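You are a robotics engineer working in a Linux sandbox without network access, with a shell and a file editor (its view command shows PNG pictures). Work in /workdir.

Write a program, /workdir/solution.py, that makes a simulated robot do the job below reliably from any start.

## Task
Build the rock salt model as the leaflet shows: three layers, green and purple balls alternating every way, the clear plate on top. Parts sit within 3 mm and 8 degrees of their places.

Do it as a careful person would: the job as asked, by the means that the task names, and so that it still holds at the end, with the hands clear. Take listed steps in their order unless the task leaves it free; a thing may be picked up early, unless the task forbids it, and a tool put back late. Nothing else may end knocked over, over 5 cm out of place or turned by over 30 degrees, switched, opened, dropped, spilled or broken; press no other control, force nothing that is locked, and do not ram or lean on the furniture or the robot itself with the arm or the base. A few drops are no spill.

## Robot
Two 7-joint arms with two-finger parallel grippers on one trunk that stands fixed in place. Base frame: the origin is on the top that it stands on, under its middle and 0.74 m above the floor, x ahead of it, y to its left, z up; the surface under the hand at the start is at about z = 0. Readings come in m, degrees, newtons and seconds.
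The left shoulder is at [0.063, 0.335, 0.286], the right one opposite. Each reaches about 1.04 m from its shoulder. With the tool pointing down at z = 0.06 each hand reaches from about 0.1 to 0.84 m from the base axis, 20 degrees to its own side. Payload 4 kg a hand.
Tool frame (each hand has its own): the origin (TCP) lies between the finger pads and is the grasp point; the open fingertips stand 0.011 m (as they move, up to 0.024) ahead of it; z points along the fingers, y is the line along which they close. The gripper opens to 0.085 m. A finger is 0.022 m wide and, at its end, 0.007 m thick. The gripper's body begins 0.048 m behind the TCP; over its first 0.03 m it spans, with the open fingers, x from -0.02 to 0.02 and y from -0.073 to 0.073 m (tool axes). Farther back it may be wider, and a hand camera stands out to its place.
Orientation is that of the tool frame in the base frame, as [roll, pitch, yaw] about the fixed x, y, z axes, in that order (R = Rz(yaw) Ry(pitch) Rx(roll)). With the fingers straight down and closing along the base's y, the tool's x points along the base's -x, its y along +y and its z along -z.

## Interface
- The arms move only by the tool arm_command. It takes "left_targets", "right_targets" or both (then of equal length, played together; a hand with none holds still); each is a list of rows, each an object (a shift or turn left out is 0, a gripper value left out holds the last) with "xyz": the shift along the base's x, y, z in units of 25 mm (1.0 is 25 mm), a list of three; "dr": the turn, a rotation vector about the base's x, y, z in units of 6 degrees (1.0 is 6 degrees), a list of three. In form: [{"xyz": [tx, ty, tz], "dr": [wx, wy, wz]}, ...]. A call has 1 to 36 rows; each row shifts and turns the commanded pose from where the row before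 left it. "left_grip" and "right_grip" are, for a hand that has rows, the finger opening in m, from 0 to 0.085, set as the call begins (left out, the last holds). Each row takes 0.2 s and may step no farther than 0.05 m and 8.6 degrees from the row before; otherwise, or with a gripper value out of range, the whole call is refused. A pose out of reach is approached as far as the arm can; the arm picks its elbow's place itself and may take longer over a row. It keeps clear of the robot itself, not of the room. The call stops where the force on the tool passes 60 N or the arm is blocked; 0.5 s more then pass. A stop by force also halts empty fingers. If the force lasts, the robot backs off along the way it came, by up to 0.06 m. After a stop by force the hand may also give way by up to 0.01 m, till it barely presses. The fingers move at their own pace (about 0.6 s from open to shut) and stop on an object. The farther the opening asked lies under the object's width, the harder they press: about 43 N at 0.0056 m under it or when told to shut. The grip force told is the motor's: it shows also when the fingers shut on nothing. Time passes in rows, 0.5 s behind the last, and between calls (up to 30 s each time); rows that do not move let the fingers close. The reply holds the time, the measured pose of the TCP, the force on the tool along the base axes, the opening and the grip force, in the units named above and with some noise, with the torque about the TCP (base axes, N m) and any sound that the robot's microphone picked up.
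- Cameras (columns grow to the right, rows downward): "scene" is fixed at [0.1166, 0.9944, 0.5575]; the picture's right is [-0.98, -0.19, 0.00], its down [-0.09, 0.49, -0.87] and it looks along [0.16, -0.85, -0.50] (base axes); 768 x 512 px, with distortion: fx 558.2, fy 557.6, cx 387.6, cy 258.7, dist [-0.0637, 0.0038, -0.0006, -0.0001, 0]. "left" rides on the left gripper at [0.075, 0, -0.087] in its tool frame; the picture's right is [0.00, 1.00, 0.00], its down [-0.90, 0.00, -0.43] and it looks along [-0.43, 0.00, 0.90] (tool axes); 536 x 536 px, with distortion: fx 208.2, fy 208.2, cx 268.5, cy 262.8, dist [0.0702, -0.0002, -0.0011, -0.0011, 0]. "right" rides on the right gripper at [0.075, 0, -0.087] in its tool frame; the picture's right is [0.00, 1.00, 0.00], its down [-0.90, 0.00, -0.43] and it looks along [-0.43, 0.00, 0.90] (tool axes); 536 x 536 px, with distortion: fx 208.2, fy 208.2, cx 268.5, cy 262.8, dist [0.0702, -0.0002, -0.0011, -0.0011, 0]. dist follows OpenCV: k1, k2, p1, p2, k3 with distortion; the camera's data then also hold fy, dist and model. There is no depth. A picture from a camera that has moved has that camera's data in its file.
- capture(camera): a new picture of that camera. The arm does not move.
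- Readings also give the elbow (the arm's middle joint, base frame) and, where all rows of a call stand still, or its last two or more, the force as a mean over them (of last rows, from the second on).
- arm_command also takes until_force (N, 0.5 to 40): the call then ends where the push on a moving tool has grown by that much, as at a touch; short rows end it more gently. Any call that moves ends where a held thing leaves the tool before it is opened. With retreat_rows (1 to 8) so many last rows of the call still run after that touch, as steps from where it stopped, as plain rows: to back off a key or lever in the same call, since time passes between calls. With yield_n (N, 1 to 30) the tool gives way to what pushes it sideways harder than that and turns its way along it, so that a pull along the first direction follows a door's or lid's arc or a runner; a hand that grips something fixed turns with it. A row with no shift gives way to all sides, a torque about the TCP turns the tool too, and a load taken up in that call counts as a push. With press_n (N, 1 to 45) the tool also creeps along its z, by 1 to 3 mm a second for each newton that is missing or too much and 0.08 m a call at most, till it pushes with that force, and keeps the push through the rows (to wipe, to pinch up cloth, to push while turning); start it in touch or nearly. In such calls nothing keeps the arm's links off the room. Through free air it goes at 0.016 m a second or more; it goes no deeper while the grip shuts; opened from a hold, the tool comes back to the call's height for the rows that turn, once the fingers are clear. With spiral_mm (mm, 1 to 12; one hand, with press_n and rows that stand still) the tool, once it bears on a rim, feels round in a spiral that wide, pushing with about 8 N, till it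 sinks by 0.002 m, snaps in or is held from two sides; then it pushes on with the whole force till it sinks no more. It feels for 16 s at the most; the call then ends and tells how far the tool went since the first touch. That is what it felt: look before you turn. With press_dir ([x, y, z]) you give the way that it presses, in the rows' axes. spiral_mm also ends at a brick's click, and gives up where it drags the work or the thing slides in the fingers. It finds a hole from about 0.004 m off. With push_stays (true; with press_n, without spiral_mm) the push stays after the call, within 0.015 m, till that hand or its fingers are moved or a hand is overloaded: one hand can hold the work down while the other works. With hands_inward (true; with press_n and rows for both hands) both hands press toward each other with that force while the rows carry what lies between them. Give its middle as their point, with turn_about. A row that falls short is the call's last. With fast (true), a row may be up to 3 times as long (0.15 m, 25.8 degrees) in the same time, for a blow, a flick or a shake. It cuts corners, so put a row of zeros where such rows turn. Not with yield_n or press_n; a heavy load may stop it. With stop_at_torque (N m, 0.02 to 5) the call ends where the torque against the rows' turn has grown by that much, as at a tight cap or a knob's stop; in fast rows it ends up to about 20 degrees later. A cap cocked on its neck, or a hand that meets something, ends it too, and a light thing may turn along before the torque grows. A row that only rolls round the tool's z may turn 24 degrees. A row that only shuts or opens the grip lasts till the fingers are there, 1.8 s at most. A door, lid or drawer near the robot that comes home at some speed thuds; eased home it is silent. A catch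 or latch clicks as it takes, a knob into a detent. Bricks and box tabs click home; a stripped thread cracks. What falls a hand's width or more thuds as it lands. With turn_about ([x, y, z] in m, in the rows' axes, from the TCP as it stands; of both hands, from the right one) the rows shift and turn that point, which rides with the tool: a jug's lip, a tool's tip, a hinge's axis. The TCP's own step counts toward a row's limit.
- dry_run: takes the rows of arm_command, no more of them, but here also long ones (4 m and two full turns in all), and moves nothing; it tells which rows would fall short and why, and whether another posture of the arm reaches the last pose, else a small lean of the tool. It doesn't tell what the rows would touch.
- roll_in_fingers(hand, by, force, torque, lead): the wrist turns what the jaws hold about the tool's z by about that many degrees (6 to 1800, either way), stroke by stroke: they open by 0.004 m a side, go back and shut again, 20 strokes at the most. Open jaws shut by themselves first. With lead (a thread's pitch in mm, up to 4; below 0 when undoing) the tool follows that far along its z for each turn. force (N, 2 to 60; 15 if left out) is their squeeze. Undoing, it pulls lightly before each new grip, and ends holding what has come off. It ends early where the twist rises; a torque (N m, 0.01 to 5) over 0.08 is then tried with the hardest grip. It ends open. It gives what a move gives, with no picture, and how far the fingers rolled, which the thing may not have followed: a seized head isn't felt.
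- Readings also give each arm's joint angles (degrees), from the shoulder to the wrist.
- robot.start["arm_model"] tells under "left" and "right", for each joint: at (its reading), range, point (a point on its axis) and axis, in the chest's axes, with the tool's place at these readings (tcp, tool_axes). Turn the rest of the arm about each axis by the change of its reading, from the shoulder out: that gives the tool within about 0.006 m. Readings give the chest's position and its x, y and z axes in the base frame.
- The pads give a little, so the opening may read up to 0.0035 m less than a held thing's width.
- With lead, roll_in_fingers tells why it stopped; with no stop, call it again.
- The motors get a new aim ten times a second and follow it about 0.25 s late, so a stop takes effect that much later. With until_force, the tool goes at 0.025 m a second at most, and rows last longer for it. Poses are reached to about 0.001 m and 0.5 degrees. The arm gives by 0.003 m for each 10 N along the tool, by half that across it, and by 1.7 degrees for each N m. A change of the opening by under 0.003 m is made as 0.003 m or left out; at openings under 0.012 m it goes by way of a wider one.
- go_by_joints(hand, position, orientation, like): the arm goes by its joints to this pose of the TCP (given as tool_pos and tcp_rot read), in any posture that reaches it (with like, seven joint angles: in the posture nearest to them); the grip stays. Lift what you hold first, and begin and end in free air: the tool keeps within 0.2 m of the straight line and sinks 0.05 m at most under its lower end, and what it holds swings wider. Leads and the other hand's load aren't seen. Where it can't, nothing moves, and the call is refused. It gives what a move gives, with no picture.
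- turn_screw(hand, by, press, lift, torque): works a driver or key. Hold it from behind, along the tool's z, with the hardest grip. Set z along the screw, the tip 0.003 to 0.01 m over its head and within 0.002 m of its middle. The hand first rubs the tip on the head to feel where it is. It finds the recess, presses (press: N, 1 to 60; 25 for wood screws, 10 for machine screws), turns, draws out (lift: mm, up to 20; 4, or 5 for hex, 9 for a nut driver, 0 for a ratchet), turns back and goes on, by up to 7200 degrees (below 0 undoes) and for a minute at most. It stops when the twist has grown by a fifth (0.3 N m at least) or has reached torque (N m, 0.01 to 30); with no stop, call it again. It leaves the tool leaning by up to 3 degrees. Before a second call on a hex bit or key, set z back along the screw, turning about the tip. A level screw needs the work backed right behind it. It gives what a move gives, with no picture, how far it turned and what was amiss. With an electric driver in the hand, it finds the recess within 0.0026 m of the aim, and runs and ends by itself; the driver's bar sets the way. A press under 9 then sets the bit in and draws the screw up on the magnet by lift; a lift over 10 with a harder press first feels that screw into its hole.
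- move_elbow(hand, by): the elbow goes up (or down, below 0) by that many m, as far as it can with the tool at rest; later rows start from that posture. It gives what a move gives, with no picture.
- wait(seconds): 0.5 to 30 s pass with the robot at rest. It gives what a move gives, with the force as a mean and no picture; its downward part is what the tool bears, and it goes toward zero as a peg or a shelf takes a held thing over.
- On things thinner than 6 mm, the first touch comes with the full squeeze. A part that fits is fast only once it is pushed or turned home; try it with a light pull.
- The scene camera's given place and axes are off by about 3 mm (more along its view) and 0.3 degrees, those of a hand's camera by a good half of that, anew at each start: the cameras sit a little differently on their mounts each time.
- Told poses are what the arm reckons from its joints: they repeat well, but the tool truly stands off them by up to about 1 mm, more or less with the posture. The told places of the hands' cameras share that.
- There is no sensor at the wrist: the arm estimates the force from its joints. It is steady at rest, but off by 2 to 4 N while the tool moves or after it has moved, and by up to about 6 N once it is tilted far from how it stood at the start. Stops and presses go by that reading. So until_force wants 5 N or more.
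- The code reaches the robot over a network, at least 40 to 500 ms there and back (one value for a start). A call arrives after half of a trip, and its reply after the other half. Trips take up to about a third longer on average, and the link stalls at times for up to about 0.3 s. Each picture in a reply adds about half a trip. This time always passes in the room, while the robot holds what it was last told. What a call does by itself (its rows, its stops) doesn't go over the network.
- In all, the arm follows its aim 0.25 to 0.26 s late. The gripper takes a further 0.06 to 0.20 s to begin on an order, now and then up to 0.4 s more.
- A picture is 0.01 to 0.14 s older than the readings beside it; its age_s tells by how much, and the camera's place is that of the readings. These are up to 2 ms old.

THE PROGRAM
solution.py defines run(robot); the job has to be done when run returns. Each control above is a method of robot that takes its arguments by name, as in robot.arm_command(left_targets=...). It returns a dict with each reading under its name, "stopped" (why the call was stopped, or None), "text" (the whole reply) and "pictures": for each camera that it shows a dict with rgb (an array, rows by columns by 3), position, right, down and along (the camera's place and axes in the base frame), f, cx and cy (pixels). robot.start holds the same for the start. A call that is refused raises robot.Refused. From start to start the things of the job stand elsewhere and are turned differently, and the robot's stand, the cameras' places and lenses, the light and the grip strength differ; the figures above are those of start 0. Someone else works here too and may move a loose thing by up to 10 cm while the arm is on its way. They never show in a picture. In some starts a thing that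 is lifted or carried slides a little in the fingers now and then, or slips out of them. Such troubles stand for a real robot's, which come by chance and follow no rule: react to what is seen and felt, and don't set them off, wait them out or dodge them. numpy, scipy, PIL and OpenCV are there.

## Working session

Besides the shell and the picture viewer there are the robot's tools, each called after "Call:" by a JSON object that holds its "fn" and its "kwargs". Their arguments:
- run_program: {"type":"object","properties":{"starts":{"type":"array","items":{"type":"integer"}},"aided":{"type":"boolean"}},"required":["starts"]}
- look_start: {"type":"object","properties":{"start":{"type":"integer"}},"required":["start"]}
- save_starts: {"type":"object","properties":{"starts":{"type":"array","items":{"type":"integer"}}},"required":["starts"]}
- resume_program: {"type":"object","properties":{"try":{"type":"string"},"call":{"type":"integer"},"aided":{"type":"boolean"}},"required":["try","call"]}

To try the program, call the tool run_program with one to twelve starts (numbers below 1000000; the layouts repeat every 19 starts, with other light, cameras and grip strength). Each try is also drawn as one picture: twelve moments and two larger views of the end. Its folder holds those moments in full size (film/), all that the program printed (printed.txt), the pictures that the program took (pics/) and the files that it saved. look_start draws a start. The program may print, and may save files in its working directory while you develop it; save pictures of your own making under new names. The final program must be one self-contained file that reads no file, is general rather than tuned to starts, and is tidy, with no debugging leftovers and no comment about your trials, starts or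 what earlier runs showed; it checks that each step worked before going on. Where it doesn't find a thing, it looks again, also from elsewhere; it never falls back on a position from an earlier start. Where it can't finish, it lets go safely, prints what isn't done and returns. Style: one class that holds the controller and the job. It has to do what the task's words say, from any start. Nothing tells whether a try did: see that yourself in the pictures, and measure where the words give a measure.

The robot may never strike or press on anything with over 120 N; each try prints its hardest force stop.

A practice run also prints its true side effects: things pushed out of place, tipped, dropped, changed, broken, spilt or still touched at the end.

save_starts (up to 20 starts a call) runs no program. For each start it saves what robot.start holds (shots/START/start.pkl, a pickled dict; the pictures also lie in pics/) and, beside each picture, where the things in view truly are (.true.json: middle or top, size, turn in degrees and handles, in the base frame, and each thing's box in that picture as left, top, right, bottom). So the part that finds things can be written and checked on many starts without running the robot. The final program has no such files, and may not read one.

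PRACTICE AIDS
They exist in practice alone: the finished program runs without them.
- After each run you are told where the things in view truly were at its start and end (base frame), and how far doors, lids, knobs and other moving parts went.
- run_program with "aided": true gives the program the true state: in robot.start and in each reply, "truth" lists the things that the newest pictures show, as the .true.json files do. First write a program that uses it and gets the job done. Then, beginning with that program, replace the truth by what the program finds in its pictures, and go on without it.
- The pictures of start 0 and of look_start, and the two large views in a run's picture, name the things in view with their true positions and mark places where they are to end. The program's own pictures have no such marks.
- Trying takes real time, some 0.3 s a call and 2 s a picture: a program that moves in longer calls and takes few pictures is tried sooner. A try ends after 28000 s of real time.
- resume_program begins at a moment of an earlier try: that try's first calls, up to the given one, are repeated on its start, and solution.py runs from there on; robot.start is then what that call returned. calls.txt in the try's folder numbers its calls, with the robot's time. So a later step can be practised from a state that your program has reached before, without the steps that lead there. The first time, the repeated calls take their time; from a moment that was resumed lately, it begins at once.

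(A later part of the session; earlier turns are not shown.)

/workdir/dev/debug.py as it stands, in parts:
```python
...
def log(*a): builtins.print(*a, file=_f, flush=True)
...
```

Call:
{"fn": "run_program", "kwargs": {"starts": [19,20,2,23,24,25,26,27,28,29,30,31], "aided": true}}

```text
start 19: the program ran to its end; ended at 575 s after 341 calls; force stops 0; side effects: none; picture: runs/008_start19/film.png
truly, at the start (base frame, m): lattice base middle [0.382, 0.17, 0.083], turned -170.0 degrees; green chloride ball middle [0.187, -0.154, 0.022], turned 67.0 degrees; purple sodium ball middle [0.371, -0.046, 0.022], turned -86.0 degrees; green chloride ball middle [0.35, -0.24, 0.022], turned -17.0 degrees; purple sodium ball middle [0.385, -0.004, 0.022], turned 99.0 degrees; purple sodium ball middle [0.303, 0.032, 0.034], turned -64.0 degrees; green chloride ball middle [0.421, 0.05, 0.022], turned -144.0 degrees; purple sodium ball middle [0.208, 0.238, 0.022], turned -84.0 degrees; green chloride ball middle [0.184, 0.173, 0.022], turned 148.0 degrees; green chloride ball middle [0.28, 0.539, 0.022], turned 121.0 degrees; purple sodium ball middle [0.237, 0.134, 0.022], turned 110.0 degrees; green chloride ball middle [0.15, 0.497, 0.022], turned -93.0 degrees; purple sodium ball middle [0.328, 0.277, 0.022], turned 90.0 degrees; top plate middle [0.147, 0.005, 0.014], turned 165.0 degrees; peg board middle [0.295, -0.03, 0.014], turned -90.0 degrees; leaflet middle [0.622, 0.185, 0.133], turned -95.0 degrees
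truly, at the end (base frame, m): lattice base middle [0.382, 0.17, 0.083], turned -170.0 degrees; green chloride ball middle [0.408, 0.152, 0.086], turned 7.0 degrees; purple sodium ball middle [0.408, 0.152, 0.13], turned -121.0 degrees; green chloride ball middle [0.357, 0.188, 0.086], turned -47.0 degrees; purple sodium ball middle [0.364, 0.145, 0.086], turned 102.0 degrees; purple sodium ball middle [0.4, 0.196, 0.086], turned 23.0 degrees; green chloride ball middle [0.4, 0.196, 0.042], turned -24.0 degrees; purple sodium ball middle [0.408, 0.153, 0.042], turned -179.0 degrees; green chloride ball middle [0.364, 0.145, 0.042], turned 48.0 degrees; green chloride ball middle [0.364, 0.144, 0.13], turned 36.0 degrees; purple sodium ball middle [0.357, 0.188, 0.042], turned -179.0 degrees; green chloride ball middle [0.4, 0.195, 0.13], turned -48.0 degrees; purple sodium ball middle [0.356, 0.187, 0.13], turned -80.0 degrees; top plate middle [0.383, 0.169, 0.165], turned -80.0 degrees; collection rack middle [0.355, -0.755, 0.042], turned -90.0 degrees; peg board middle [0.242, 0.432, 0.014], turned -75.0 degrees
The model is built.

start 20: the program ran to its end; ended at 606 s after 356 calls; force stops 0; side effects: none; picture: runs/008_start20/film.png
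truly, at the start (base frame, m): lattice base middle [0.402, -0.076, 0.083], turned -100.0 degrees; green chloride ball middle [0.384, -0.233, 0.022], turned 25.0 degrees; purple sodium ball middle [0.27, -0.072, 0.022], turned 153.0 degrees; green chloride ball middle [0.453, -0.309, 0.022], turned -111.0 degrees; purple sodium ball middle [0.246, -0.173, 0.022], turned 138.0 degrees; purple sodium ball middle [0.326, -0.421, 0.011], turned 7.0 degrees; green chloride ball middle [0.416, -0.457, 0.022], turned 44.0 degrees; purple sodium ball middle [0.377, 0.105, 0.034], turned 51.0 degrees; green chloride ball middle [0.42, 0.038, 0.022], turned 145.0 degrees; green chloride ball middle [0.274, 0.056, 0.022], turned 89.0 degrees; purple sodium ball middle [0.276, -0.03, 0.022], turned 46.0 degrees; green chloride ball middle [0.444, 0.14, 0.022], turned -20.0 degrees; purple sodium ball middle [0.302, 0.263, 0.022], turned -103.0 degrees; top plate middle [0.135, -0.462, 0.014], turned 97.0 degrees; leaflet middle [0.607, -0.084, 0.133], turned -86.0 degrees; peg board middle [0.344, 0.132, 0.014], turned -91.0 degrees
truly, at the end (base frame, m): lattice base middle [0.402, -0.076, 0.083], turned -100.0 degrees; green chloride ball middle [0.377, -0.093, 0.086], turned -130.0 degrees; purple sodium ball middle [0.428, -0.058, 0.042], turned -17.0 degrees; green chloride ball middle [0.42, -0.102, 0.13], turned 166.0 degrees; purple sodium ball middle [0.376, -0.093, 0.042], turned -80.0 degrees; purple sodium ball middle [0.377, -0.093, 0.13], turned 80.0 degrees; green chloride ball middle [0.428, -0.057, 0.086], turned 114.0 degrees; purple sodium ball middle [0.384, -0.05, 0.086], turned 77.0 degrees; green chloride ball middle [0.42, -0.101, 0.042], turned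 91.0 degrees; green chloride ball middle [0.384, -0.05, 0.13], turned -174.0 degrees; purple sodium ball middle [0.42, -0.101, 0.086], turned 46.0 degrees; green chloride ball middle [0.384, -0.05, 0.042], turned -6.0 degrees; purple sodium ball middle [0.428, -0.058, 0.13], turned 171.0 degrees; top plate middle [0.403, -0.075, 0.165], turned 80.0 degrees; peg board middle [0.32, -0.3, 0.014], turned -83.0 degrees
The model is built.

start 2: the program ran to its end; ended at 1553 s after 1003 calls; force stops 0; side effects: none; picture: runs/008_start2/film.png
truly, at the start (base frame, m): lattice base middle [0.447, -0.004, 0.083], turned 101.0 degrees; green chloride ball middle [0.347, -0.159, 0.034], turned -9.0 degrees; purple sodium ball middle [0.223, 0.061, 0.022], turned -91.0 degrees; green chloride ball middle [0.23, -0.249, 0.022], turned 130.0 degrees; purple sodium ball middle [0.28, -0.187, 0.022], turned 38.0 degrees; purple sodium ball middle [0.233, -0.183, 0.022], turned -141.0 degrees; green chloride ball middle [0.433, -0.21, 0.022], turned 54.0 degrees; purple sodium ball middle [0.397, 0.319, 0.022], turned -36.0 degrees; green chloride ball middle [0.465, 0.171, 0.022], turned 61.0 degrees; green chloride ball middle [0.399, 0.118, 0.022], turned 68.0 degrees; purple sodium ball middle [0.34, -0.058, 0.022], turned -94.0 degrees; green chloride ball middle [0.261, 0.291, 0.034], turned -56.0 degrees; purple sodium ball middle [0.426, 0.245, 0.022], turned -68.0 degrees; top plate middle [0.4, -0.337, 0.014], turned 38.0 degrees; peg board middle [0.302, 0.269, 0.014], turned -123.0 degrees; leaflet middle [0.686, -0.015, 0.133], turned -90.0 degrees
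truly, at the end (base frame, m): lattice base middle [0.453, 0.009, 0.083], turned 111.0 degrees; green chloride ball middle [0.441, -0.019, 0.086], turned 45.0 degrees; purple sodium ball middle [0.466, 0.037, 0.086], turned 4.0 degrees; green chloride ball middle [0.449, 0.151, 0.022], turned -75.0 degrees; purple sodium ball middle [0.28, -0.187, 0.022], turned 38.0 degrees; purple sodium ball middle [0.466, 0.037, 0.042], turned 49.0 degrees; green chloride ball middle [0.466, 0.037, 0.13], turned 91.0 degrees; purple sodium ball middle [0.397, 0.319, 0.022], turned -36.0 degrees; green chloride ball middle [0.482, -0.004, 0.042], turned -108.0 degrees; green chloride ball middle [0.425, 0.022, 0.042], turned 54.0 degrees; purple sodium ball middle [0.44, -0.02, 0.042], turned 92.0 degrees; green chloride ball middle [0.261, 0.291, 0.034], turned -56.0 degrees; purple sodium ball middle [0.426, 0.245, 0.022], turned -68.0 degrees; top plate middle [0.4, -0.337, 0.014], turned 38.0 degrees; peg board middle [0.302, 0.269, 0.014], turned -123.0 degrees
purple: not held
green: not seen in place
Not done: 7 balls and the top plate are not on the rods.

start 23: the program ran to its end; ended at 556 s after 309 calls; force stops 0; side effects: none; picture: runs/008_start23/film.png
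truly, at the start (base frame, m): lattice base middle [0.387, 0.131, 0.083], turned 93.0 degrees; green chloride ball middle [0.384, -0.24, 0.022], turned 163.0 degrees; purple sodium ball middle [0.311, -0.066, 0.034], turned -54.0 degrees; green chloride ball middle [0.242, -0.106, 0.022], turned 61.0 degrees; purple sodium ball middle [0.355, -0.049, 0.034], turned -88.0 degrees; purple sodium ball middle [0.454, -0.115, 0.022], turned 144.0 degrees; green chloride ball middle [0.302, -0.242, 0.022], turned 105.0 degrees; purple sodium ball middle [0.293, 0.434, 0.034], turned 20.0 degrees; green chloride ball middle [0.226, 0.268, 0.022], turned 146.0 degrees; green chloride ball middle [0.244, 0.168, 0.022], turned 15.0 degrees; purple sodium ball middle [0.252, 0.217, 0.022], turned -112.0 degrees; green chloride ball middle [0.445, 0.374, 0.022], turned -150.0 degrees; purple sodium ball middle [0.456, 0.314, 0.022], turned -70.0 degrees; top plate middle [0.134, 0.018, 0.014], turned 20.0 degrees; peg board middle [0.36, -0.053, 0.014], turned -74.0 degrees; peg board middle [0.33, 0.357, 0.014], turned -87.0 degrees
truly, at the end (base frame, m): lattice base middle [0.387, 0.131, 0.083], turned 93.0 degrees; green chloride ball middle [0.409, 0.11, 0.042], turned 73.0 degrees; purple sodium ball middle [0.41, 0.11, 0.086], turned 89.0 degrees; green chloride ball middle [0.408, 0.154, 0.086], turned -120.0 degrees; purple sodium ball middle [0.366, 0.109, 0.042], turned -105.0 degrees; purple sodium ball middle [0.363, 0.153, 0.086], turned -45.0 degrees; green chloride ball middle [0.41, 0.111, 0.13], turned -163.0 degrees; purple sodium ball middle [0.407, 0.155, 0.13], turned -6.0 degrees; green chloride ball middle [0.364, 0.153, 0.13], turned -46.0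 degrees; green chloride ball middle [0.364, 0.152, 0.042], turned -148.0 degrees; purple sodium ball middle [0.408, 0.154, 0.042], turned 166.0 degrees; green chloride ball middle [0.366, 0.109, 0.086], turned 30.0 degrees; purple sodium ball middle [0.366, 0.108, 0.13], turned 157.0 degrees; top plate middle [0.387, 0.132, 0.165], turned 2.0 degrees; peg board middle [0.33, 0.357, 0.014], turned -87.0 degrees; collection rack middle [0.405, -0.805, 0.042], turned -90.0 degrees
The model is built.

start 24: the program ran to its end; ended at 728 s after 358 calls; force stops 0; side effects: none; picture: runs/008_start24/film.png
truly, at the start (base frame, m): lattice base middle [0.339, 0.141, 0.083], turned -87.0 degrees; green chloride ball middle [0.137, 0.134, 0.022], turned -22.0 degrees; purple sodium ball middle [0.361, -0.06, 0.022], turned 26.0 degrees; green chloride ball middle [0.229, -0.037, 0.034], turned -42.0 degrees; purple sodium ball middle [0.275, -0.255, 0.022], turned 164.0 degrees; purple sodium ball middle [0.353, 0.014, 0.022], turned 25.0 degrees; green chloride ball middle [0.204, 0.074, 0.022], turned -167.0 degrees; purple sodium ball middle [0.345, 0.36, 0.022], turned -161.0 degrees; green chloride ball middle [0.137, 0.474, 0.022], turned 79.0 degrees; green chloride ball middle [0.154, 0.363, 0.022], turned -118.0 degrees; purple sodium ball middle [0.136, 0.212, 0.022], turned -14.0 degrees; green chloride ball middle [0.321, 0.259, 0.022], turned -119.0 degrees; purple sodium ball middle [0.214, 0.225, 0.022], turned 54.0 degrees; top plate middle [0.137, -0.187, 0.014], turned 73.0 degrees; leaflet middle [0.563, 0.108, 0.133], turned -83.0 degrees; peg board middle [0.245, -0.03, 0.014], turned -90.0 degrees
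truly, at the end (base frame, m): lattice base middle [0.339, 0.141, 0.083], turned -87.0 degrees; green chloride ball middle [0.363, 0.12, 0.042], turned 146.0 degrees; purple sodium ball middle [0.362, 0.12, 0.086], turned -140.0 degrees; green chloride ball middle [0.359, 0.164, 0.086], turned 55.0 degrees; purple sodium ball middle [0.319, 0.117, 0.13], turned 3.0 degrees; purple sodium ball middle [0.318, 0.118, 0.042], turned 137.0 degrees; green chloride ball middle [0.318, 0.117, 0.086], turned 156.0 degrees; purple sodium ball middle [0.36, 0.164, 0.13], turned -6.0 degrees; green chloride ball middle [0.363, 0.12, 0.13], turned 3.0 degrees; green chloride ball middle [0.315, 0.162, 0.13], turned 99.0 degrees; purple sodium ball middle [0.316, 0.162, 0.086], turned 121.0 degrees; green chloride ball middle [0.316, 0.161, 0.042], turned -30.0 degrees; purple sodium ball middle [0.36, 0.164, 0.042], turned 162.0 degrees; top plate middle [0.34, 0.141, 0.165], turned 94.0 degrees; collection rack middle [0.305, -0.755, 0.042], turned -90.0 degrees; peg board middle [0.245, 0.39, 0.014], turned -90.0 degrees
The model is built.

start 25: the program ran to its end; ended at 726 s after 355 calls; force stops 0; side effects: none; picture: runs/008_start25/film.png
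truly, at the start (base frame, m): lattice base middle [0.271, 0.167, 0.083], turned 131.0 degrees; purple sodium ball middle [0.216, -0.266, 0.022], turned -93.0 degrees; green chloride ball middle [0.249, 0.03, 0.034], turned -179.0 degrees; purple sodium ball middle [0.396, 0.028, 0.022], turned -177.0 degrees; purple sodium ball middle [0.408, 0.319, 0.022], turned -75.0 degrees; green chloride ball middle [0.379, -0.073, 0.022], turned -107.0 degrees; purple sodium ball middle [0.379, 0.488, 0.022], turned -158.0 degrees; green chloride ball middle [0.4, 0.083, 0.022], turned 11.0 degrees; green chloride ball middle [0.277, 0.522, 0.022], turned 14.0 degrees; purple sodium ball middle [0.296, 0.415, 0.034], turned -19.0 degrees; green chloride ball middle [0.408, 0.24, 0.022], turned -154.0 degrees; purple sodium ball middle [0.422, 0.361, 0.022], turned 132.0 degrees; top plate middle [0.253, -0.193, 0.014], turned 10.0 degrees; leaflet middle [0.562, 0.264, 0.133], turned -91.0 degrees; peg board middle [0.293, -0.043, 0.014], turned -91.0 degrees; peg board middle [0.234, 0.387, 0.014], turned -117.0 degrees
truly, at the end (base frame, m): lattice base middle [0.271, 0.167, 0.083], turned 131.0 degrees; green chloride ball middle [0.24, 0.169, 0.042], turned -86.0 degrees; purple sodium ball middle [0.269, 0.136, 0.13], turned 113.0 degrees; green chloride ball middle [0.273, 0.198, 0.086], turned 11.0 degrees; purple sodium ball middle [0.268, 0.136, 0.042], turned 92.0 degrees; purple sodium ball middle [0.239, 0.169, 0.086], turned 101.0 degrees; green chloride ball middle [0.302, 0.164, 0.042], turned 43.0 degrees; purple sodium ball middle [0.273, 0.198, 0.042], turned 131.0 degrees; green chloride ball middle [0.239, 0.169, 0.13], turned 56.0 degrees;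 green chloride ball middle [0.302, 0.165, 0.13], turned -3.0 degrees; purple sodium ball middle [0.272, 0.198, 0.13], turned 159.0 degrees; green chloride ball middle [0.268, 0.136, 0.086], turned 21.0 degrees; purple sodium ball middle [0.302, 0.165, 0.086], turned 42.0 degrees; top plate middle [0.27, 0.166, 0.165], turned 131.0 degrees; collection rack middle [0.355, -0.755, 0.042], turned -90.0 degrees; peg board middle [0.235, 0.387, 0.014], turned -118.0 degrees
green: not held
The model is built.

start 26: the program ran to its end; ended at 846 s after 383 calls; force stops 0; side effects: none; picture: runs/008_start26/film.png
truly, at the start (base frame, m): lattice base middle [0.255, 0.18, 0.083], turned -90.0 degrees; green chloride ball middle [0.346, -0.082, 0.022], turned 82.0 degrees; purple sodium ball middle [0.164, 0.118, 0.022], turned -167.0 degrees; green chloride ball middle [0.149, 0.169, 0.022], turned 73.0 degrees; purple sodium ball middle [0.201, -0.27, 0.022], turned -59.0 degrees; purple sodium ball middle [0.146, 0.284, 0.022], turned 108.0 degrees; green chloride ball middle [0.338, -0.186, 0.022], turned -22.0 degrees; purple sodium ball middle [0.215, 0.283, 0.022], turned 8.0 degrees; green chloride ball middle [0.356, 0.142, 0.022], turned -165.0 degrees; green chloride ball middle [0.223, 0.434, 0.034], turned -49.0 degrees; purple sodium ball middle [0.166, 0.525, 0.022], turned -12.0 degrees; green chloride ball middle [0.361, 0.436, 0.022], turned -110.0 degrees; purple sodium ball middle [0.275, 0.527, 0.022], turned -54.0 degrees; top plate middle [0.121, 0.022, 0.014], turned 102.0 degrees; leaflet middle [0.546, 0.055, 0.133], turned -99.0 degrees; peg board middle [0.283, 0.005, 0.014], turned -95.0 degrees
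truly, at the end (base frame, m): lattice base middle [0.255, 0.18, 0.083], turned -90.0 degrees; green chloride ball middle [0.277, 0.202, 0.086], turned -29.0 degrees; purple sodium ball middle [0.277, 0.202, 0.042], turned -115.0 degrees; green chloride ball middle [0.233, 0.202, 0.042], turned -108.0 degrees; purple sodium ball middle [0.278, 0.202, 0.13], turned -61.0 degrees; purple sodium ball middle [0.234, 0.158, 0.13], turned -60.0 degrees; green chloride ball middle [0.233, 0.158, 0.086], turned -22.0 degrees; purple sodium ball middle [0.233, 0.159, 0.042], turned -98.0 degrees; green chloride ball middle [0.277, 0.159, 0.042], turned 30.0 degrees; green chloride ball middle [0.234, 0.202, 0.13], turned -78.0 degrees; purple sodium ball middle [0.233, 0.202, 0.086], turned -72.0 degrees; green chloride ball middle [0.278, 0.158, 0.13], turned -111.0 degrees; purple sodium ball middle [0.277, 0.158, 0.086], turned -93.0 degrees; top plate middle [0.255, 0.18, 0.165], turned -180.0 degrees; collection rack middle [0.305, -0.755, 0.042], turned -90.0 degrees; peg board middle [0.259, 0.407, 0.014], turned -92.0 degrees
The model is built.

start 27: the program ran to its end; ended at 734 s after 379 calls; force stops 0; side effects: none; picture: runs/008_start27/film.png
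truly, at the start (base frame, m): lattice base middle [0.282, 0.086, 0.083], turned 170.0 degrees; green chloride ball middle [0.273, -0.2, 0.034], turned -90.0 degrees; purple sodium ball middle [0.404, 0.02, 0.022], turned 47.0 degrees; green chloride ball middle [0.399, -0.07, 0.022], turned -3.0 degrees; purple sodium ball middle [0.191, -0.335, 0.022], turned -94.0 degrees; purple sodium ball middle [0.216, -0.168, 0.022], turned -93.0 degrees; green chloride ball middle [0.168, 0.113, 0.022], turned 49.0 degrees; purple sodium ball middle [0.402, 0.398, 0.022], turned -39.0 degrees; green chloride ball middle [0.374, 0.315, 0.022], turned -5.0 degrees; green chloride ball middle [0.247, 0.433, 0.022], turned -122.0 degrees; purple sodium ball middle [0.2, -0.041, 0.022], turned 24.0 degrees; green chloride ball middle [0.179, 0.387, 0.022], turned 18.0 degrees; purple sodium ball middle [0.196, 0.323, 0.022], turned -142.0 degrees; top plate middle [0.278, -0.377, 0.014], turned 23.0 degrees; leaflet middle [0.586, 0.079, 0.133], turned -74.0 degrees; peg board middle [0.301, -0.12, 0.014], turned -88.0 degrees
truly, at the end (base frame, m): lattice base middle [0.282, 0.086, 0.083], turned 170.0 degrees; green chloride ball middle [0.299, 0.06, 0.086], turned -24.0 degrees; purple sodium ball middle [0.3, 0.06, 0.042], turned 43.0 degrees; green chloride ball middle [0.307, 0.104, 0.042], turned 93.0 degrees; purple sodium ball middle [0.264, 0.112, 0.13], turned 59.0 degrees; purple sodium ball middle [0.256, 0.068, 0.086], turned 90.0 degrees; green chloride ball middle [0.256, 0.068, 0.042], turned 43.0 degrees; purple sodium ball middle [0.307, 0.103, 0.086], turned -42.0 degrees; green chloride ball middle [0.264, 0.111, 0.086], turned -41.0 degrees; green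 chloride ball middle [0.256, 0.067, 0.13], turned 92.0 degrees; purple sodium ball middle [0.264, 0.111, 0.042], turned 114.0 degrees; green chloride ball middle [0.307, 0.103, 0.13], turned 63.0 degrees; purple sodium ball middle [0.3, 0.06, 0.13], turned -154.0 degrees; top plate middle [0.281, 0.086, 0.165], turned 170.0 degrees; collection rack middle [0.355, -0.855, 0.042], turned -90.0 degrees; peg board middle [0.295, 0.29, 0.014], turned -90.0 degrees
The model is built.

start 28: the program ran to its end; ended at 543 s after 302 calls; force stops 0; side effects: none; picture: runs/008_start28/film.png
truly, at the start (base frame, m): lattice base middle [0.406, 0.033, 0.083], turned 2.0 degrees; green chloride ball middle [0.28, -0.086, 0.022], turned 52.0 degrees; purple sodium ball middle [0.221, -0.015, 0.022], turned -100.0 degrees; green chloride ball middle [0.462, -0.236, 0.022], turned 112.0 degrees; purple sodium ball middle [0.376, -0.134, 0.034], turned 139.0 degrees; purple sodium ball middle [0.427, -0.099, 0.022], turned -43.0 degrees; green chloride ball middle [0.266, -0.169, 0.022], turned 7.0 degrees; purple sodium ball middle [0.25, 0.063, 0.022], turned 110.0 degrees; green chloride ball middle [0.227, 0.147, 0.022], turned 50.0 degrees; green chloride ball middle [0.449, 0.235, 0.022], turned 63.0 degrees; purple sodium ball middle [0.335, 0.147, 0.022], turned 61.0 degrees; green chloride ball middle [0.264, 0.34, 0.022], turned -169.0 degrees; purple sodium ball middle [0.269, 0.285, 0.022], turned -13.0 degrees; top plate middle [0.398, -0.364, 0.014], turned 49.0 degrees; peg board middle [0.345, -0.18, 0.014], turned -90.0 degrees; leaflet middle [0.625, 0.062, 0.133], turned -79.0 degrees
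truly, at the end (base frame, m): lattice base middle [0.406, 0.033, 0.083], turned 2.0 degrees; green chloride ball middle [0.383, 0.054, 0.086], turned 34.0 degrees; purple sodium ball middle [0.429, 0.011, 0.13], turned 173.0 degrees; green chloride ball middle [0.385, 0.01, 0.042], turned -160.0 degrees; purple sodium ball middle [0.427, 0.056, 0.086], turned 118.0 degrees; purple sodium ball middle [0.428, 0.011, 0.042], turned 117.0 degrees; green chloride ball middle [0.427, 0.056, 0.13], turned 68.0 degrees; purple sodium ball middle [0.382, 0.054, 0.042], turned -152.0 degrees; green chloride ball middle [0.426, 0.056, 0.042], turned 151.0 degrees; green chloride ball middle [0.428, 0.012, 0.086], turned -9.0 degrees; purple sodium ball middle [0.382, 0.055, 0.13], turned -43.0 degrees; green chloride ball middle [0.385, 0.011, 0.13], turned 74.0 degrees; purple sodium ball middle [0.384, 0.01, 0.086], turned 134.0 degrees; top plate middle [0.406, 0.033, 0.165], turned 92.0 degrees
The model is built.

start 29: the program ran to its end; ended at 986 s after 634 calls; force stops 0; side effects: none; picture: runs/008_start29/film.png
truly, at the start (base frame, m): lattice base middle [0.335, 0.063, 0.083], turned 89.0 degrees; green chloride ball middle [0.146, 0.012, 0.022], turned -11.0 degrees; purple sodium ball middle [0.122, 0.057, 0.022], turned 173.0 degrees; green chloride ball middle [0.296, -0.352, 0.022], turned -91.0 degrees; purple sodium ball middle [0.334, 0.181, 0.022], turned -109.0 degrees; purple sodium ball middle [0.162, -0.36, 0.022], turned 80.0 degrees; green chloride ball middle [0.333, -0.119, 0.022], turned -88.0 degrees; purple sodium ball middle [0.212, 0.436, 0.022], turned 79.0 degrees; green chloride ball middle [0.373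, -0.064, 0.022], turned -137.0 degrees; green chloride ball middle [0.165, 0.386, 0.022], turned -9.0 degrees; purple sodium ball middle [0.141, 0.21, 0.022], turned -102.0 degrees; green chloride ball middle [0.321, 0.227, 0.022], turned 7.0 degrees; purple sodium ball middle [0.156, 0.136, 0.022], turned -106.0 degrees; top plate middle [0.053, -0.188, 0.014], turned -100.0 degrees; peg board middle [0.245, -0.13, 0.014], turned -90.0 degrees; leaflet middle [0.554, 0.131, 0.133], turned -91.0 degrees
truly, at the end (base frame, m): lattice base middle [0.335, 0.063, 0.083], turned 89.0 degrees; green chloride ball middle [0.313, 0.041, 0.086], turned -9.0 degrees; purple sodium ball middle [0.357, 0.04, 0.086], turned -2.0 degrees; green chloride ball middle [0.313, 0.085, 0.13], turned 14.0 degrees; purple sodium ball middle [0.358, 0.085, 0.042], turned -27.0 degrees; purple sodium ball middle [0.357, 0.084, 0.13], turned 137.0 degrees; green chloride ball middle [0.357, 0.085, 0.086], turned -2.0 degrees; purple sodium ball middle [0.312, 0.042, 0.13], turned -117.0 degrees; green chloride ball middle [0.313, 0.085, 0.042], turned -152.0 degrees; green chloride ball middle [0.357, 0.041, 0.13], turned -178.0 degrees; purple sodium ball middle [0.313, 0.085, 0.086], turned 81.0 degrees; green chloride ball middle [0.356, 0.041, 0.042], turned 147.0 degrees; purple sodium ball middle [0.313, 0.041, 0.042], turned -9.0 degrees; top plate middle [0.053, -0.188, 0.014], turned -100.0 degrees; collection rack middle [0.305, -0.855, 0.042], turned -90.0 degrees
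Not done: 0 balls and the top plate are not on the rods.

start 30: the program ran to its end; ended at 763 s after 328 calls; force stops 0; side effects: none; picture: runs/008_start30/film.png
truly, at the start (base frame, m): lattice base middle [0.333, 0.166, 0.083], turned -88.0 degrees; green chloride ball middle [0.469, 0.06, 0.022], turned 128.0 degrees; purple sodium ball middle [0.28, -0.247, 0.022], turned 42.0 degrees; green chloride ball middle [0.351, -0.259, 0.022], turned -168.0 degrees; purple sodium ball middle [0.451, -0.039, 0.022], turned -21.0 degrees; purple sodium ball middle [0.355, -0.026, 0.034], turned 26.0 degrees; green chloride ball middle [0.408, -0.146, 0.022], turned 92.0 degrees; purple sodium ball middle [0.443, 0.29, 0.022], turned 13.0 degrees; green chloride ball middle [0.317, 0.441, 0.022], turned 135.0 degrees; green chloride ball middle [0.217, 0.139, 0.022], turned 45.0 degrees; purple sodium ball middle [0.346, 0.349, 0.034], turned -74.0 degrees; green chloride ball middle [0.267, 0.291, 0.022], turned -60.0 degrees; purple sodium ball middle [0.267, 0.342, 0.022], turned -132.0 degrees; top plate middle [0.111, 0.012, 0.014], turned -100.0 degrees; peg board middle [0.345, 0.34, 0.014], turned -90.0 degrees; peg board middle [0.351, -0.046, 0.014], turned -101.0 degrees
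truly, at the end (base frame, m): lattice base middle [0.333, 0.166, 0.083], turned -88.0 degrees; green chloride ball middle [0.355, 0.144, 0.042], turned -55.0 degrees; purple sodium ball middle [0.354, 0.188, 0.13], turned -167.0 degrees; green chloride ball middle [0.355, 0.144, 0.13], turned -17.0 degrees; purple sodium ball middle [0.354, 0.189, 0.042], turned 65.0 degrees; purple sodium ball middle [0.312, 0.143, 0.042], turned 43.0 degrees; green chloride ball middle [0.354, 0.189, 0.086], turned 149.0 degrees; purple sodium ball middle [0.356, 0.144, 0.086], turned -52.0 degrees; green chloride ball middle [0.31, 0.186, 0.13], turned -73.0 degrees; green chloride ball middle [0.31, 0.186, 0.042], turned -118.0 degrees; purple sodium ball middle [0.31, 0.186, 0.086], turned 34.0 degrees; green chloride ball middle [0.312, 0.143, 0.086], turned -28.0 degrees; purple sodium ball middle [0.312, 0.143, 0.13], turned 79.0 degrees; top plate middle [0.333, 0.166, 0.165], turned 92.0 degrees; collection rack middle [0.405, -0.805, 0.042], turned -90.0 degrees; peg board middle [0.345, 0.34, 0.014], turned -90.0 degrees
The model is built.

start 31: the program ran to its end; ended at 635 s after 364 calls; force stops 0; side effects: none; picture: runs/008_start31/film.png
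truly, at the start (base frame, m): lattice base middle [0.456, 0.029, 0.083], turned -114.0 degrees; green chloride ball middle [0.46, 0.212, 0.022], turned 133.0 degrees; purple sodium ball middle [0.232, -0.176, 0.022], turned 179.0 degrees; green chloride ball middle [0.258, -0.229, 0.022], turned 93.0 degrees; purple sodium ball middle [0.426, -0.233, 0.022], turned -107.0 degrees; purple sodium ball middle [0.408, -0.156, 0.022], turned -87.0 degrees; green chloride ball middle [0.325, -0.14, 0.034], turned 19.0 degrees; purple sodium ball middle [0.299, 0.378, 0.022], turned 17.0 degrees; green chloride ball middle [0.289, 0.146, 0.022], turned -171.0 degrees; green chloride ball middle [0.237, 0.143, 0.022], turned 93.0 degrees; purple sodium ball middle [0.23, 0.012, 0.022], turned -178.0 degrees; green chloride ball middle [0.245, 0.351, 0.022], turned 35.0 degrees; purple sodium ball middle [0.223, 0.101, 0.022], turned 87.0 degrees; top plate middle [0.205, -0.327, 0.014], turned -133.0 degrees; peg board middle [0.345, -0.18, 0.014], turned -90.0 degrees; peg board middle [0.342, 0.249, 0.014], turned -87.0 degrees
truly, at the end (base frame, m): lattice base middle [0.456, 0.029, 0.083], turned -114.0 degrees; green chloride ball middle [0.485, 0.04, 0.086], turned -23.0 degrees; purple sodium ball middle [0.467, 0.0, 0.086], turned 79.0 degrees; green chloride ball middle [0.467, 0.0, 0.13], turned 24.0 degrees; purple sodium ball middle [0.444, 0.058, 0.086], turned -11.0 degrees; purple sodium ball middle [0.485, 0.04, 0.13], turned 6.0 degrees; green chloride ball middle [0.426, 0.017, 0.086], turned -64.0 degrees; purple sodium ball middle [0.113, 0.271, 0.011], turned 177.0 degrees; green chloride ball middle [0.468, 0.0, 0.042], turned 41.0 degrees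; green chloride ball middle [0.444, 0.057, 0.042], turned -111.0 degrees; purple sodium ball middle [0.427, 0.018, 0.042], turned -20.0 degrees; green chloride ball middle [0.146, 0.344, 0.016], turned -76.0 degrees; purple sodium ball middle [0.485, 0.04, 0.042], turned 154.0 degrees; top plate middle [0.205, -0.327, 0.014], turned -133.0 degrees
purple: not held
Not done: 2 balls and the top plate are not on the rods.
```

```bash
cd /workdir && cat > dev/sum.sh <<'EOF'
#!/bin/sh
# one line per run
for d in /workdir/runs/$1*; do f=$d/log.txt; echo "$(basename $d) $(tail -1 $f | cut -c1-40) picks $(grep -c ^PICK $f) giveway $(grep -c '^GIVE' $f) miss $(grep -c ^MISS $f) put $(grep -c '^plan_put' $f) surveys $(grep -c ^SURVEY $f) unseen $(grep -c UNSEEN $f) nobase $(grep -c '^base False' $f) lost $(grep -c 'not held' $f) minshow $(grep ^shows_more $f | awk '{print $2}' | sort -n | head -1)"; done
EOF
chmod +x dev/sum.sh; dev/sum.sh 008; grep -n -v "^  #\|^base True\|^measure True" runs/008_start2/log.txt | sed -n 14,75p | cut -c1-190
```

```text
008_start19 END calls 341 pics 99 cpu 58 picks 17 giveway 2 miss 0 put 2 surveys 1 unseen 0 nobase 7 lost 0 minshow 0.53
008_start2 END calls 1003 pics 208 cpu 118 picks 21 giveway 0 miss 85 put 28 surveys 3 unseen 0 nobase 2 lost 1 minshow -0.18
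008_start20 END calls 356 pics 102 cpu 55 picks 17 giveway 1 miss 0 put 4 surveys 1 unseen 0 nobase 4 lost 0 minshow 0.43
008_start23 END calls 309 pics 92 cpu 52 picks 15 giveway 0 miss 0 put 0 surveys 1 unseen 0 nobase 6 lost 0 minshow 0.48
008_start24 END calls 358 pics 105 cpu 65 picks 19 giveway 2 miss 0 put 4 surveys 1 unseen 0 nobase 10 lost 0 minshow 0.55
008_start25 END calls 355 pics 105 cpu 53 picks 15 giveway 0 miss 0 put 2 surveys 2 unseen 0 nobase 3 lost 1 minshow 0.50
008_start26 END calls 383 pics 110 cpu 69 picks 24 giveway 4 miss 0 put 2 surveys 2 unseen 0 nobase 4 lost 0 minshow 0.52
008_start27 END calls 379 pics 107 cpu 59 picks 23 giveway 4 miss 0 put 4 surveys 1 unseen 0 nobase 9 lost 0 minshow 0.56
008_start28 END calls 302 pics 90 cpu 44 picks 13 giveway 0 miss 0 put 0 surveys 1 unseen 0 nobase 2 lost 0 minshow 0.52
008_start29 END calls 634 pics 156 cpu 113 picks 42 giveway 18 miss 0 put 35 surveys 2 unseen 0 nobase 26 lost 0 minshow 0.59
008_start30 END calls 328 pics 94 cpu 72 picks 21 giveway 6 miss 0 put 0 surveys 1 unseen 0 nobase 3 lost 0 minshow 0.51
008_start31 END calls 364 pics 111 cpu 73 picks 25 giveway 13 miss 1 put 0 surveys 2 unseen 0 nobase 14 lost 1 minshow 0.52
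44:    {kind=plate centre=[0.4033 -0.3383 0.0000] ax=[0. 0. 1.]} 
45: {'right': array([-0.0007,  0.0012,  0.0001, -0.002 , -0.0034,  0.0052]), 'left': array([-0.0006, -0.    , -0.0018, -0.0016, -0.0052,  0.0039])}
46:PICK {part={kind=purple centre=[0.3406 -0.0557 0.0220] ax=[0. 0. 1.]} hand=left pose=[0.3406 -0.0557 0.0340 75.0 0.0000 0.0000] cost=0.048} [0 0 0 0]
60:hold {kind=purple centre=[0.0002 0.0002 0.0125] ax=[-0. -0. -1.]}
63:plan_install {kind=purple rod=1 turn=135 pose=[0.4305 -0.0304 0.1240 -124.4 -0.2000 0.0000]}
66:held {kind=purple centre=[0.0009 0.0003 0.0131] ax=[-0. -0. -1.]} sh 0.85 n 17 true-est [-1.  -0.4  0. ] tilt 0
71:thread [0. 0. 0.]
77:shows_more 0.55
78:SAY purple: in place
79:PICK {part={kind=purple centre=[0.2341 -0.1814 0.0220] ax=[0. 0. 1.]} hand=left pose=[0.2341 -0.1814 0.0340 240.0 0.0000 0.0000] cost=0.065} [0 1 0 0]
82:base False {centre=[0.4481 -0.0041 0.0000] yaw=100.715}
93:hold {kind=purple centre=[-0.0002 0.0002 0.0118] ax=[-0.  0. -1.]}
96:plan_install {kind=purple rod=3 turn=315 pose=[0.4657 0.0218 0.1240 55.7 -0.1000 -0.1000]}
98:SAY purple: not held
118:SURVEY {centre=[-0.0400 -0.5780 0.0000] yaw=0.000} {centre=[0.4473 -0.0045 0.0000] yaw=100.640} {centre=[0.3468 -0.1798 0.0000] yaw=89.081} 
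119:    {kind=green centre=[0.4327 -0.2109 0.0220] ax=[0. 0. 1.]}
120:    {kind=green centre=[0.2298 -0.2490 0.0220] ax=[0. 0. 1.]}
121:    {kind=green centre=[0.4657 0.1712 0.0220] ax=[0. 0. 1.]}
122:    {kind=green centre=[0.3998 0.1180 0.0220] ax=[0. 0. 1.]}
123:    {kind=green centre=[0.2649 0.2954 0.0220] ax=[0. 0. 1.]}
124:    {kind=green centre=[0.3466 -0.1595 0.0340] ax=[0. 0. 1.]}
125:    {kind=green centre=[0.7428 0.0056 0.0160] ax=[-0.56 -0.48  0.67]}
126:    {kind=purple centre=[0.3969 0.3194 0.0220] ax=[0. 0. 1.]}
127:    {kind=purple centre=[0.4269 0.2450 0.0220] ax=[0. 0. 1.]}
128:    {kind=purple centre=[0.2802 -0.1876 0.0220] ax=[0. 0. 1.]}
129:    {kind=purple centre=[0.2239 0.0599 0.0220] ax=[0. 0. 1.]}
130:    {kind=plate centre=[0.3995 -0.3371 0.0000] ax=[ 0. -0.  1.]} 
131: {'right': array([-0.0007,  0.0012,  0.0001, -0.002 , -0.0034,  0.0052]), 'left': array([-0.0006, -0.    , -0.0018, -0.0016, -0.0052,  0.0039])}
132:PICK {part={kind=green centre=[0.3998 0.1180 0.0220] ax=[0. 0. 1.]} hand=right pose=[0.3998 0.1180 0.0340 165.0 0.0000 0.0000] cost=0.089} [0 1 0 0]
146:hold {kind=green centre=[0.0006 -0.0009 0.0123] ax=[-0.01  0.   -1.  ]}
149:plan_install {kind=green rod=0 turn=45 pose=[0.4221 0.0129 0.1240 145.7 -0.3000 -0.1000]}
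152:held {kind=green centre=[-0.0001 0.0008 0.0118] ax=[-0.01  0.   -1.  ]} sh 0.84 n 26 true-est [ 0.2 -0.4 -1. ] tilt 1
157:thread [0. 0. 0.]
163:shows_more 0.93
164:SAY green: in place
165:PICK {part={kind=green centre=[0.4657 0.1712 0.0220] ax=[0. 0. 1.]} hand=right pose=[0.4657 0.1712 0.0340 150.0 0.0000 0.0000] cost=0.119} [1 1 0 0]
179:hold {kind=green centre=[0.0002 -0.0008 0.0125] ax=[ 0.    0.01 -1.  ]}
182:plan_install {kind=green rod=2 turn=225 pose=[0.4725 -0.0214 0.1240 -34.7 -0.0000 -0.4000]}
185:held {kind=green centre=[-0.0012 0.0001 0.0134] ax=[ 0.    0.01 -1.  ]} sh 0.77 n 24 true-est [2.  0.2 0.7] tilt 1
191:thread [0. 0. 0.]
197:shows_more 0.91
198:SAY green: in place
199:PICK {part={kind=purple centre=[0.2239 0.0599 0.0220] ax=[0. 0. 1.]} hand=right pose=[0.2239 0.0599 0.0340 330.0 0.0000 0.0000] cost=0.173} [1 1 1 0]
213:hold {kind=purple centre=[-0.0002 0.0005 0.0119] ax=[-0.  0. -1.]}
216:plan_install {kind=purple rod=3 turn=315 pose=[0.4645 0.0224 0.1240 55.7 -0.2000 -0.2000]}
219:held {kind=purple centre=[-0.0005 -0.0000 0.0129] ax=[-0.  0. -1.]} sh 0.95 n 20 true-est [0.5 2.1 2. ] tilt 0
224:thread [0. 0. 0.]
230:shows_more 0.62
231:SAY purple: in place
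232:PICK {part={kind=green centre=[0.4327 -0.2109 0.0220] ax=[0. 0. 1.]} hand=right pose=[0.4327 -0.2109 0.0340 30.0 0.0000 0.0000] cost=0.225} [1 1 1 1]
246:hold {kind=green centre=[-0.0005 0.0001 0.0121] ax=[-0.01 -0.01 -1.  ]}
249:plan_install {kind=green rod=3 turn=315 pose=[0.4653 0.0215 0.1240 55.4 -0.3000 0.3000]}
252:held {kind=green centre=[-0.0008 0.0003 0.0127] ax=[-0.01 -0.01 -1.  ]} sh 0.90 n 27 true-est [0.3 1.9 0.5] tilt 0
257:MISS [0. 0. 0.]
260:held {kind=green centre=[-0.0008 0.0002 0.0127] ax=[-0.01 -0.01 -1.  ]} sh 0.84 n 26 true-est [0.6 1.8 0.5] tilt 0
266:thread [0. 0. 0.]
272:shows_more -0.18
273:SAY green: not seen in place
292:SURVEY {centre=[-0.0400 -0.5750 0.0000] yaw=0.000} {centre=[0.4475 -0.0041 0.0000] yaw=100.476} {centre=[0.3469 -0.1793 0.0000] yaw=89.197} 
293:    {kind=green centre=[0.2299 -0.2494 0.0220] ax=[0. 0. 1.]}
294:    {kind=green centre=[0.2646 0.2955 0.0220] ax=[0. 0. 1.]}
295:    {kind=green centre=[0.3465 -0.1590 0.0340] ax=[0. 0. 1.]}
```

```bash
cd /workdir && sed -n '96,100p' runs/008_start2/log.txt | cut -c1-260; grep -h "^SURVEY" runs/008_*/log.txt | cut -c1-220; for r in 25 31; do grep -B3 "not held" runs/008_start$r/log.txt | cut -c1-240; done; grep -n "^plan_put\|^PICK\|^GIVE\|plan_install None" runs/008_start29/log.txt | tail -60 | cut -c1-170 | head -24
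```

```text
plan_install {kind=purple rod=3 turn=315 pose=[0.4657 0.0218 0.1240 55.7 -0.1000 -0.1000]}
  #61 t149 l m 26 [0.4657 0.0218 0.2148 55.7 -0.1000 -0.1000] err [-1.   0.2 -0.4] [-0.2  0.   0.1] F [-1.4, 1.0, -0.1] w 0.0136 J [ 50  32  21  82 -12  68 -83] de 0.04 FAIL stopped in row 28 (left hand): the held thing left the tool; the commanded pose is now
SAY purple: not held
  #62 t151 l m 1 [0.4647 0.0220 0.2144 55.5 -0.1000 0.0000] err [-0.1 -0.1  0. ] [0. 0. 0.] F [-1.5, 1.0, -0.3] w 0.0333 J [ 50  32  21  82 -12  68 -83] de 0.04 
  #63 t156 l m 21 [0.2600 0.5400 0.3300 170.0 0.0000 0.0000] err [0.1 0.7 0.2] [ 0.1 -0.1 -0.1] F [-2.0, 0.2, 0.9] w 0.0851 J [  23   -9   62  106    8   78 -133] de 0.06 
SURVEY {centre=[0.5300 0.1990 0.0000] yaw=-5.000} {centre=[0.3851 0.1687 0.0000] yaw=9.700} {centre=[0.2945 -0.0321 0.0000] yaw=90.029} {centre=[0.2423 0.4343 0.0000] yaw=104.480} 
SURVEY {centre=[0.5900 -0.0110 0.0000] yaw=0.000} {centre=[0.4500 -0.0049 0.0000] yaw=100.877} {centre=[0.3450 -0.1825 0.0000] yaw=90.290} {centre=[0.3050 0.2680 0.0000] yaw=57.000} 
SURVEY {centre=[-0.0400 -0.5780 0.0000] yaw=0.000} {centre=[0.4473 -0.0045 0.0000] yaw=100.640} {centre=[0.3468 -0.1798 0.0000] yaw=89.081} 
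SURVEY {centre=[-0.0400 -0.5750 0.0000] yaw=0.000} {centre=[0.4475 -0.0041 0.0000] yaw=100.476} {centre=[0.3469 -0.1793 0.0000] yaw=89.197} 
SURVEY {centre=[0.5120 -0.0920 0.0000] yaw=4.000} {centre=[0.4017 -0.0736 0.0000] yaw=80.026} {centre=[0.3193 -0.2990 0.0000] yaw=97.433} {centre=[0.3462 0.1264 0.0000] yaw=89.708} 
SURVEY {centre=[-0.0400 -0.5780 0.0000] yaw=-2.000} {centre=[0.3879 0.1320 0.0000] yaw=92.975} {centre=[0.3566 -0.0516 0.0000] yaw=106.072} {centre=[0.3277 0.3580 0.0000] yaw=92.572} 
SURVEY {centre=[0.4670 0.0970 0.0000] yaw=7.000} {centre=[0.3400 0.1402 0.0000] yaw=93.130} {centre=[0.2399 -0.0293 0.0000] yaw=90.025} {centre=[0.2442 0.3903 0.0000] yaw=90.177} 
SURVEY {centre=[0.4670 0.2680 0.0000] yaw=0.000} {centre=[0.2719 0.1659 0.0000] yaw=131.326} {centre=[0.2910 -0.0438 0.0000] yaw=89.590} {centre=[0.2358 0.3894 0.0000] yaw=62.486} 
SURVEY {centre=[0.4640 0.2560 0.0000] yaw=0.000} {centre=[0.2706 0.1671 0.0000] yaw=131.298} {centre=[0.2934 -0.0445 0.0000] yaw=89.350} {centre=[0.2346 0.3867 0.0000] yaw=63.059} 
SURVEY {centre=[0.4490 0.0670 0.0000] yaw=-9.000} {centre=[0.2561 0.1785 0.0000] yaw=89.857} {centre=[0.2840 0.0077 0.0000] yaw=84.681} {centre=[0.2630 0.4090 0.0000] yaw=87.000} 
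SURVEY {centre=[0.4520 0.0670 0.0000] yaw=-9.000} {centre=[0.2559 0.1807 0.0000] yaw=90.007} {centre=[0.2825 0.0057 0.0000] yaw=84.675} {centre=[0.2600 0.4060 0.0000] yaw=87.000} 
SURVEY {centre=[0.4940 0.0520 0.0000] yaw=16.000} {centre=[0.2835 0.0851 0.0000] yaw=169.640} {centre=[0.2971 0.2909 0.0000] yaw=89.280} {centre=[0.3038 -0.1201 0.0000] yaw=90.789} 
SURVEY {centre=[0.5330 0.0430 0.0000] yaw=11.000} {centre=[0.4066 0.0334 0.0000] yaw=1.945} {centre=[0.3458 -0.1812 0.0000] yaw=90.612} {centre=[0.3480 0.2427 0.0000] yaw=89.908} 
SURVEY {centre=[0.4550 0.1330 0.0000] yaw=-1.000} {centre=[0.3370 0.0632 0.0000] yaw=88.861} {centre=[0.2404 -0.1317 0.0000] yaw=90.423} {centre=[0.2444 0.2883 0.0000] yaw=88.950} 
SURVEY {centre=[0.4580 0.1300 0.0000] yaw=0.000} {centre=[0.3332 0.0624 0.0000] yaw=89.288} {centre=[0.2426 -0.1319 0.0000] yaw=90.246} {centre=[0.2454 0.2879 0.0000] yaw=89.456} 
SURVEY {centre=[-0.0400 -0.5840 0.0000] yaw=-3.000} {centre=[0.3359 0.1670 0.0000] yaw=92.118} {centre=[0.3447 0.3424 0.0000] yaw=88.213} {centre=[0.3481 -0.0473 0.0000] yaw=78.392} 
SURVEY {centre=[0.5810 0.0760 0.0000] yaw=-2.000} {centre=[0.4571 0.0278 0.0000] yaw=66.352} {centre=[0.3451 -0.1803 0.0000] yaw=88.984} {centre=[0.3440 0.2500 0.0000] yaw=90.000} 
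SURVEY {centre=[0.5810 0.0730 0.0000] yaw=-3.000} {centre=[0.4563 0.0279 0.0000] yaw=66.262} {centre=[0.3464 -0.1821 0.0000] yaw=89.811} {centre=[0.3451 0.2488 0.0000] yaw=92.665} 
  #38 t105 r m 6 [0.3996 0.0817 0.2300 -60.4 0.1000 0.1000] err [-0.3  0.4  0.1] [0. 0. 0.] F [-0.3, 2.4, -1.5] w 0.0309 J [ 83  46  68  75 -42  85 -80] de 0.17 
plan_install {kind=green rod=0 turn=45 pose=[0.2399 0.1679 0.1240 176.4 0.1000 0.1000]}
  #39 t112 r m 34 [0.2399 0.1679 0.2153 176.4 0.1000 0.1000] err [ 2.5 -1.9  0.8] [-3.9 -0.4 -0.1] F [-0.7, 0.7, -0.5] w 0.0252 J [ 77  34  13  77  -7  70 108] de 0.02 FAIL stopped in row 34 (right hand): the held thing left the tool; the c
SAY green: not held
  #268 t463 l m 6 [0.3027 0.3784 0.2300 15.0 -10.0 0.0985] err [-0.4  0.6 -0.3] [ 0.   0.  -0.1] F [1.7, -3.0, 2.6] w 0.0216 J [ -1   5  12 118  -1  67  -1] de 0.00 
plan_install {kind=purple rod=1 turn=120 pose=[0.4253 0.0168 0.1420 -173.5 -10.0 0.0985]}
  #269 t466 l m 27 [0.4253 0.0168 0.2140 -173.5 -10.0 0.0985] err [-79.2 234.4   9.9] [122.   -0.5  -0.2] F [0.9, 0.2, 2.3] w 0.0143 J [ 16  11  -6 112   7  66  27] de 0.12 FAIL stopped in row 10 (left hand): the held thing left the tool; t
SAY purple: not held
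645:plan_put_down {yaw=260.000 rest=0 pose=[0.4524 -0.4065 0.0302 -100.0 63.6 1.5]}
651:plan_put_down {yaw=260.000 rest=0 pose=[0.4525 -0.4061 0.0305 -100.0 63.6 1.5]}
655:plan_put_down {yaw=260.000 rest=0 pose=[0.4225 -0.4361 0.0305 -100.0 63.6 1.5]}
661:plan_put_down {yaw=260.000 rest=0 pose=[0.4225 -0.4362 0.0304 -100.0 63.6 1.5]}
665:plan_put_down {yaw=240.000 rest=0 pose=[0.3371 -0.4079 0.0304 -120.0 63.6 1.5]}
671:plan_put_down {yaw=240.000 rest=0 pose=[0.3370 -0.4077 0.0308 -120.0 63.6 1.5]}
675:plan_put_down {yaw=240.000 rest=0 pose=[0.3370 -0.4377 0.0308 -120.0 63.6 1.5]}
681:plan_put_down {yaw=240.000 rest=0 pose=[0.3368 -0.4378 0.0305 -120.0 63.6 1.5]}
685:plan_put_down {yaw=240.000 rest=0 pose=[0.3368 -0.3778 0.0305 -120.0 63.6 1.5]}
691:plan_put_down {yaw=240.000 rest=0 pose=[0.3372 -0.3775 0.0302 -120.0 63.6 1.5]}
696:PICK {part={kind=green centre=[0.5209 -0.1485 0.2152] ax=[-0.03 -0.45  0.89]} hand=right pose=[0.5209 -0.1485 0.2272 330.0 0.0000 0.0000] cost=0.435} [3 3 2 3]
701:PICK {part={kind=green centre=[0.4201 -0.3008 0.0160] ax=[-0.58 -0.81  0.04]} hand=right pose=[0.4240 -0.2953 0.0299 54.6 -26.0 0.0000] cost=2.514} [3 3 2 3]
706:PICK {part={kind=green centre=[0.4220 -0.3000 0.0160] ax=[-0.11 -0.91  0.39]} hand=right pose=[0.4229 -0.2933 0.0299 83.0 -26.0 0.0000] cost=2.376} [3 3 2 3]
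723:plan_install None
724:plan_put_down {yaw=100.000 rest=1 pose=[0.4501 -0.3006 0.0312 99.1 2.5 0.0000]}
729:plan_put_down {yaw=100.000 rest=1 pose=[0.4506 -0.3016 0.0293 99.1 2.5 0.0000]}
737:PICK {part={kind=green centre=[0.4501 -0.3003 0.0173] ax=[-0.17  0.99  0.  ]} hand=right pose=[0.4490 -0.2936 0.0313 99.8 -26.0 0.0000] cost=2.176} [3 3 2 3]
754:plan_install None
755:plan_put_down {yaw=120.000 rest=0 pose=[0.3374 0.4374 0.0290 120.0 63.9 0.5037]}
760:plan_put_down {yaw=120.000 rest=0 pose=[0.3359 0.4399 0.0282 120.0 63.9 0.5037]}
768:PICK {part={kind=green centre=[0.3300 0.4499 0.0233] ax=[ 0. -0.  1.]} hand=left pose=[0.3318 0.4509 0.0352 30.0 -10.0 0.0000] cost=1.311} [3 3 2 3]
856:plan_put_down {yaw=320.000 rest=0 pose=[0.1822 0.0284 0.0341 -40.0 -10.4 -0.0984]}
862:plan_put_down {yaw=320.000 rest=0 pose=[0.1825 0.0285 0.0342 -40.0 -10.4 -0.0984]}
866:plan_put_down {yaw=320.000 rest=0 pose=[0.1825 0.0585 0.0342 -40.0 -10.4 -0.0984]}
```

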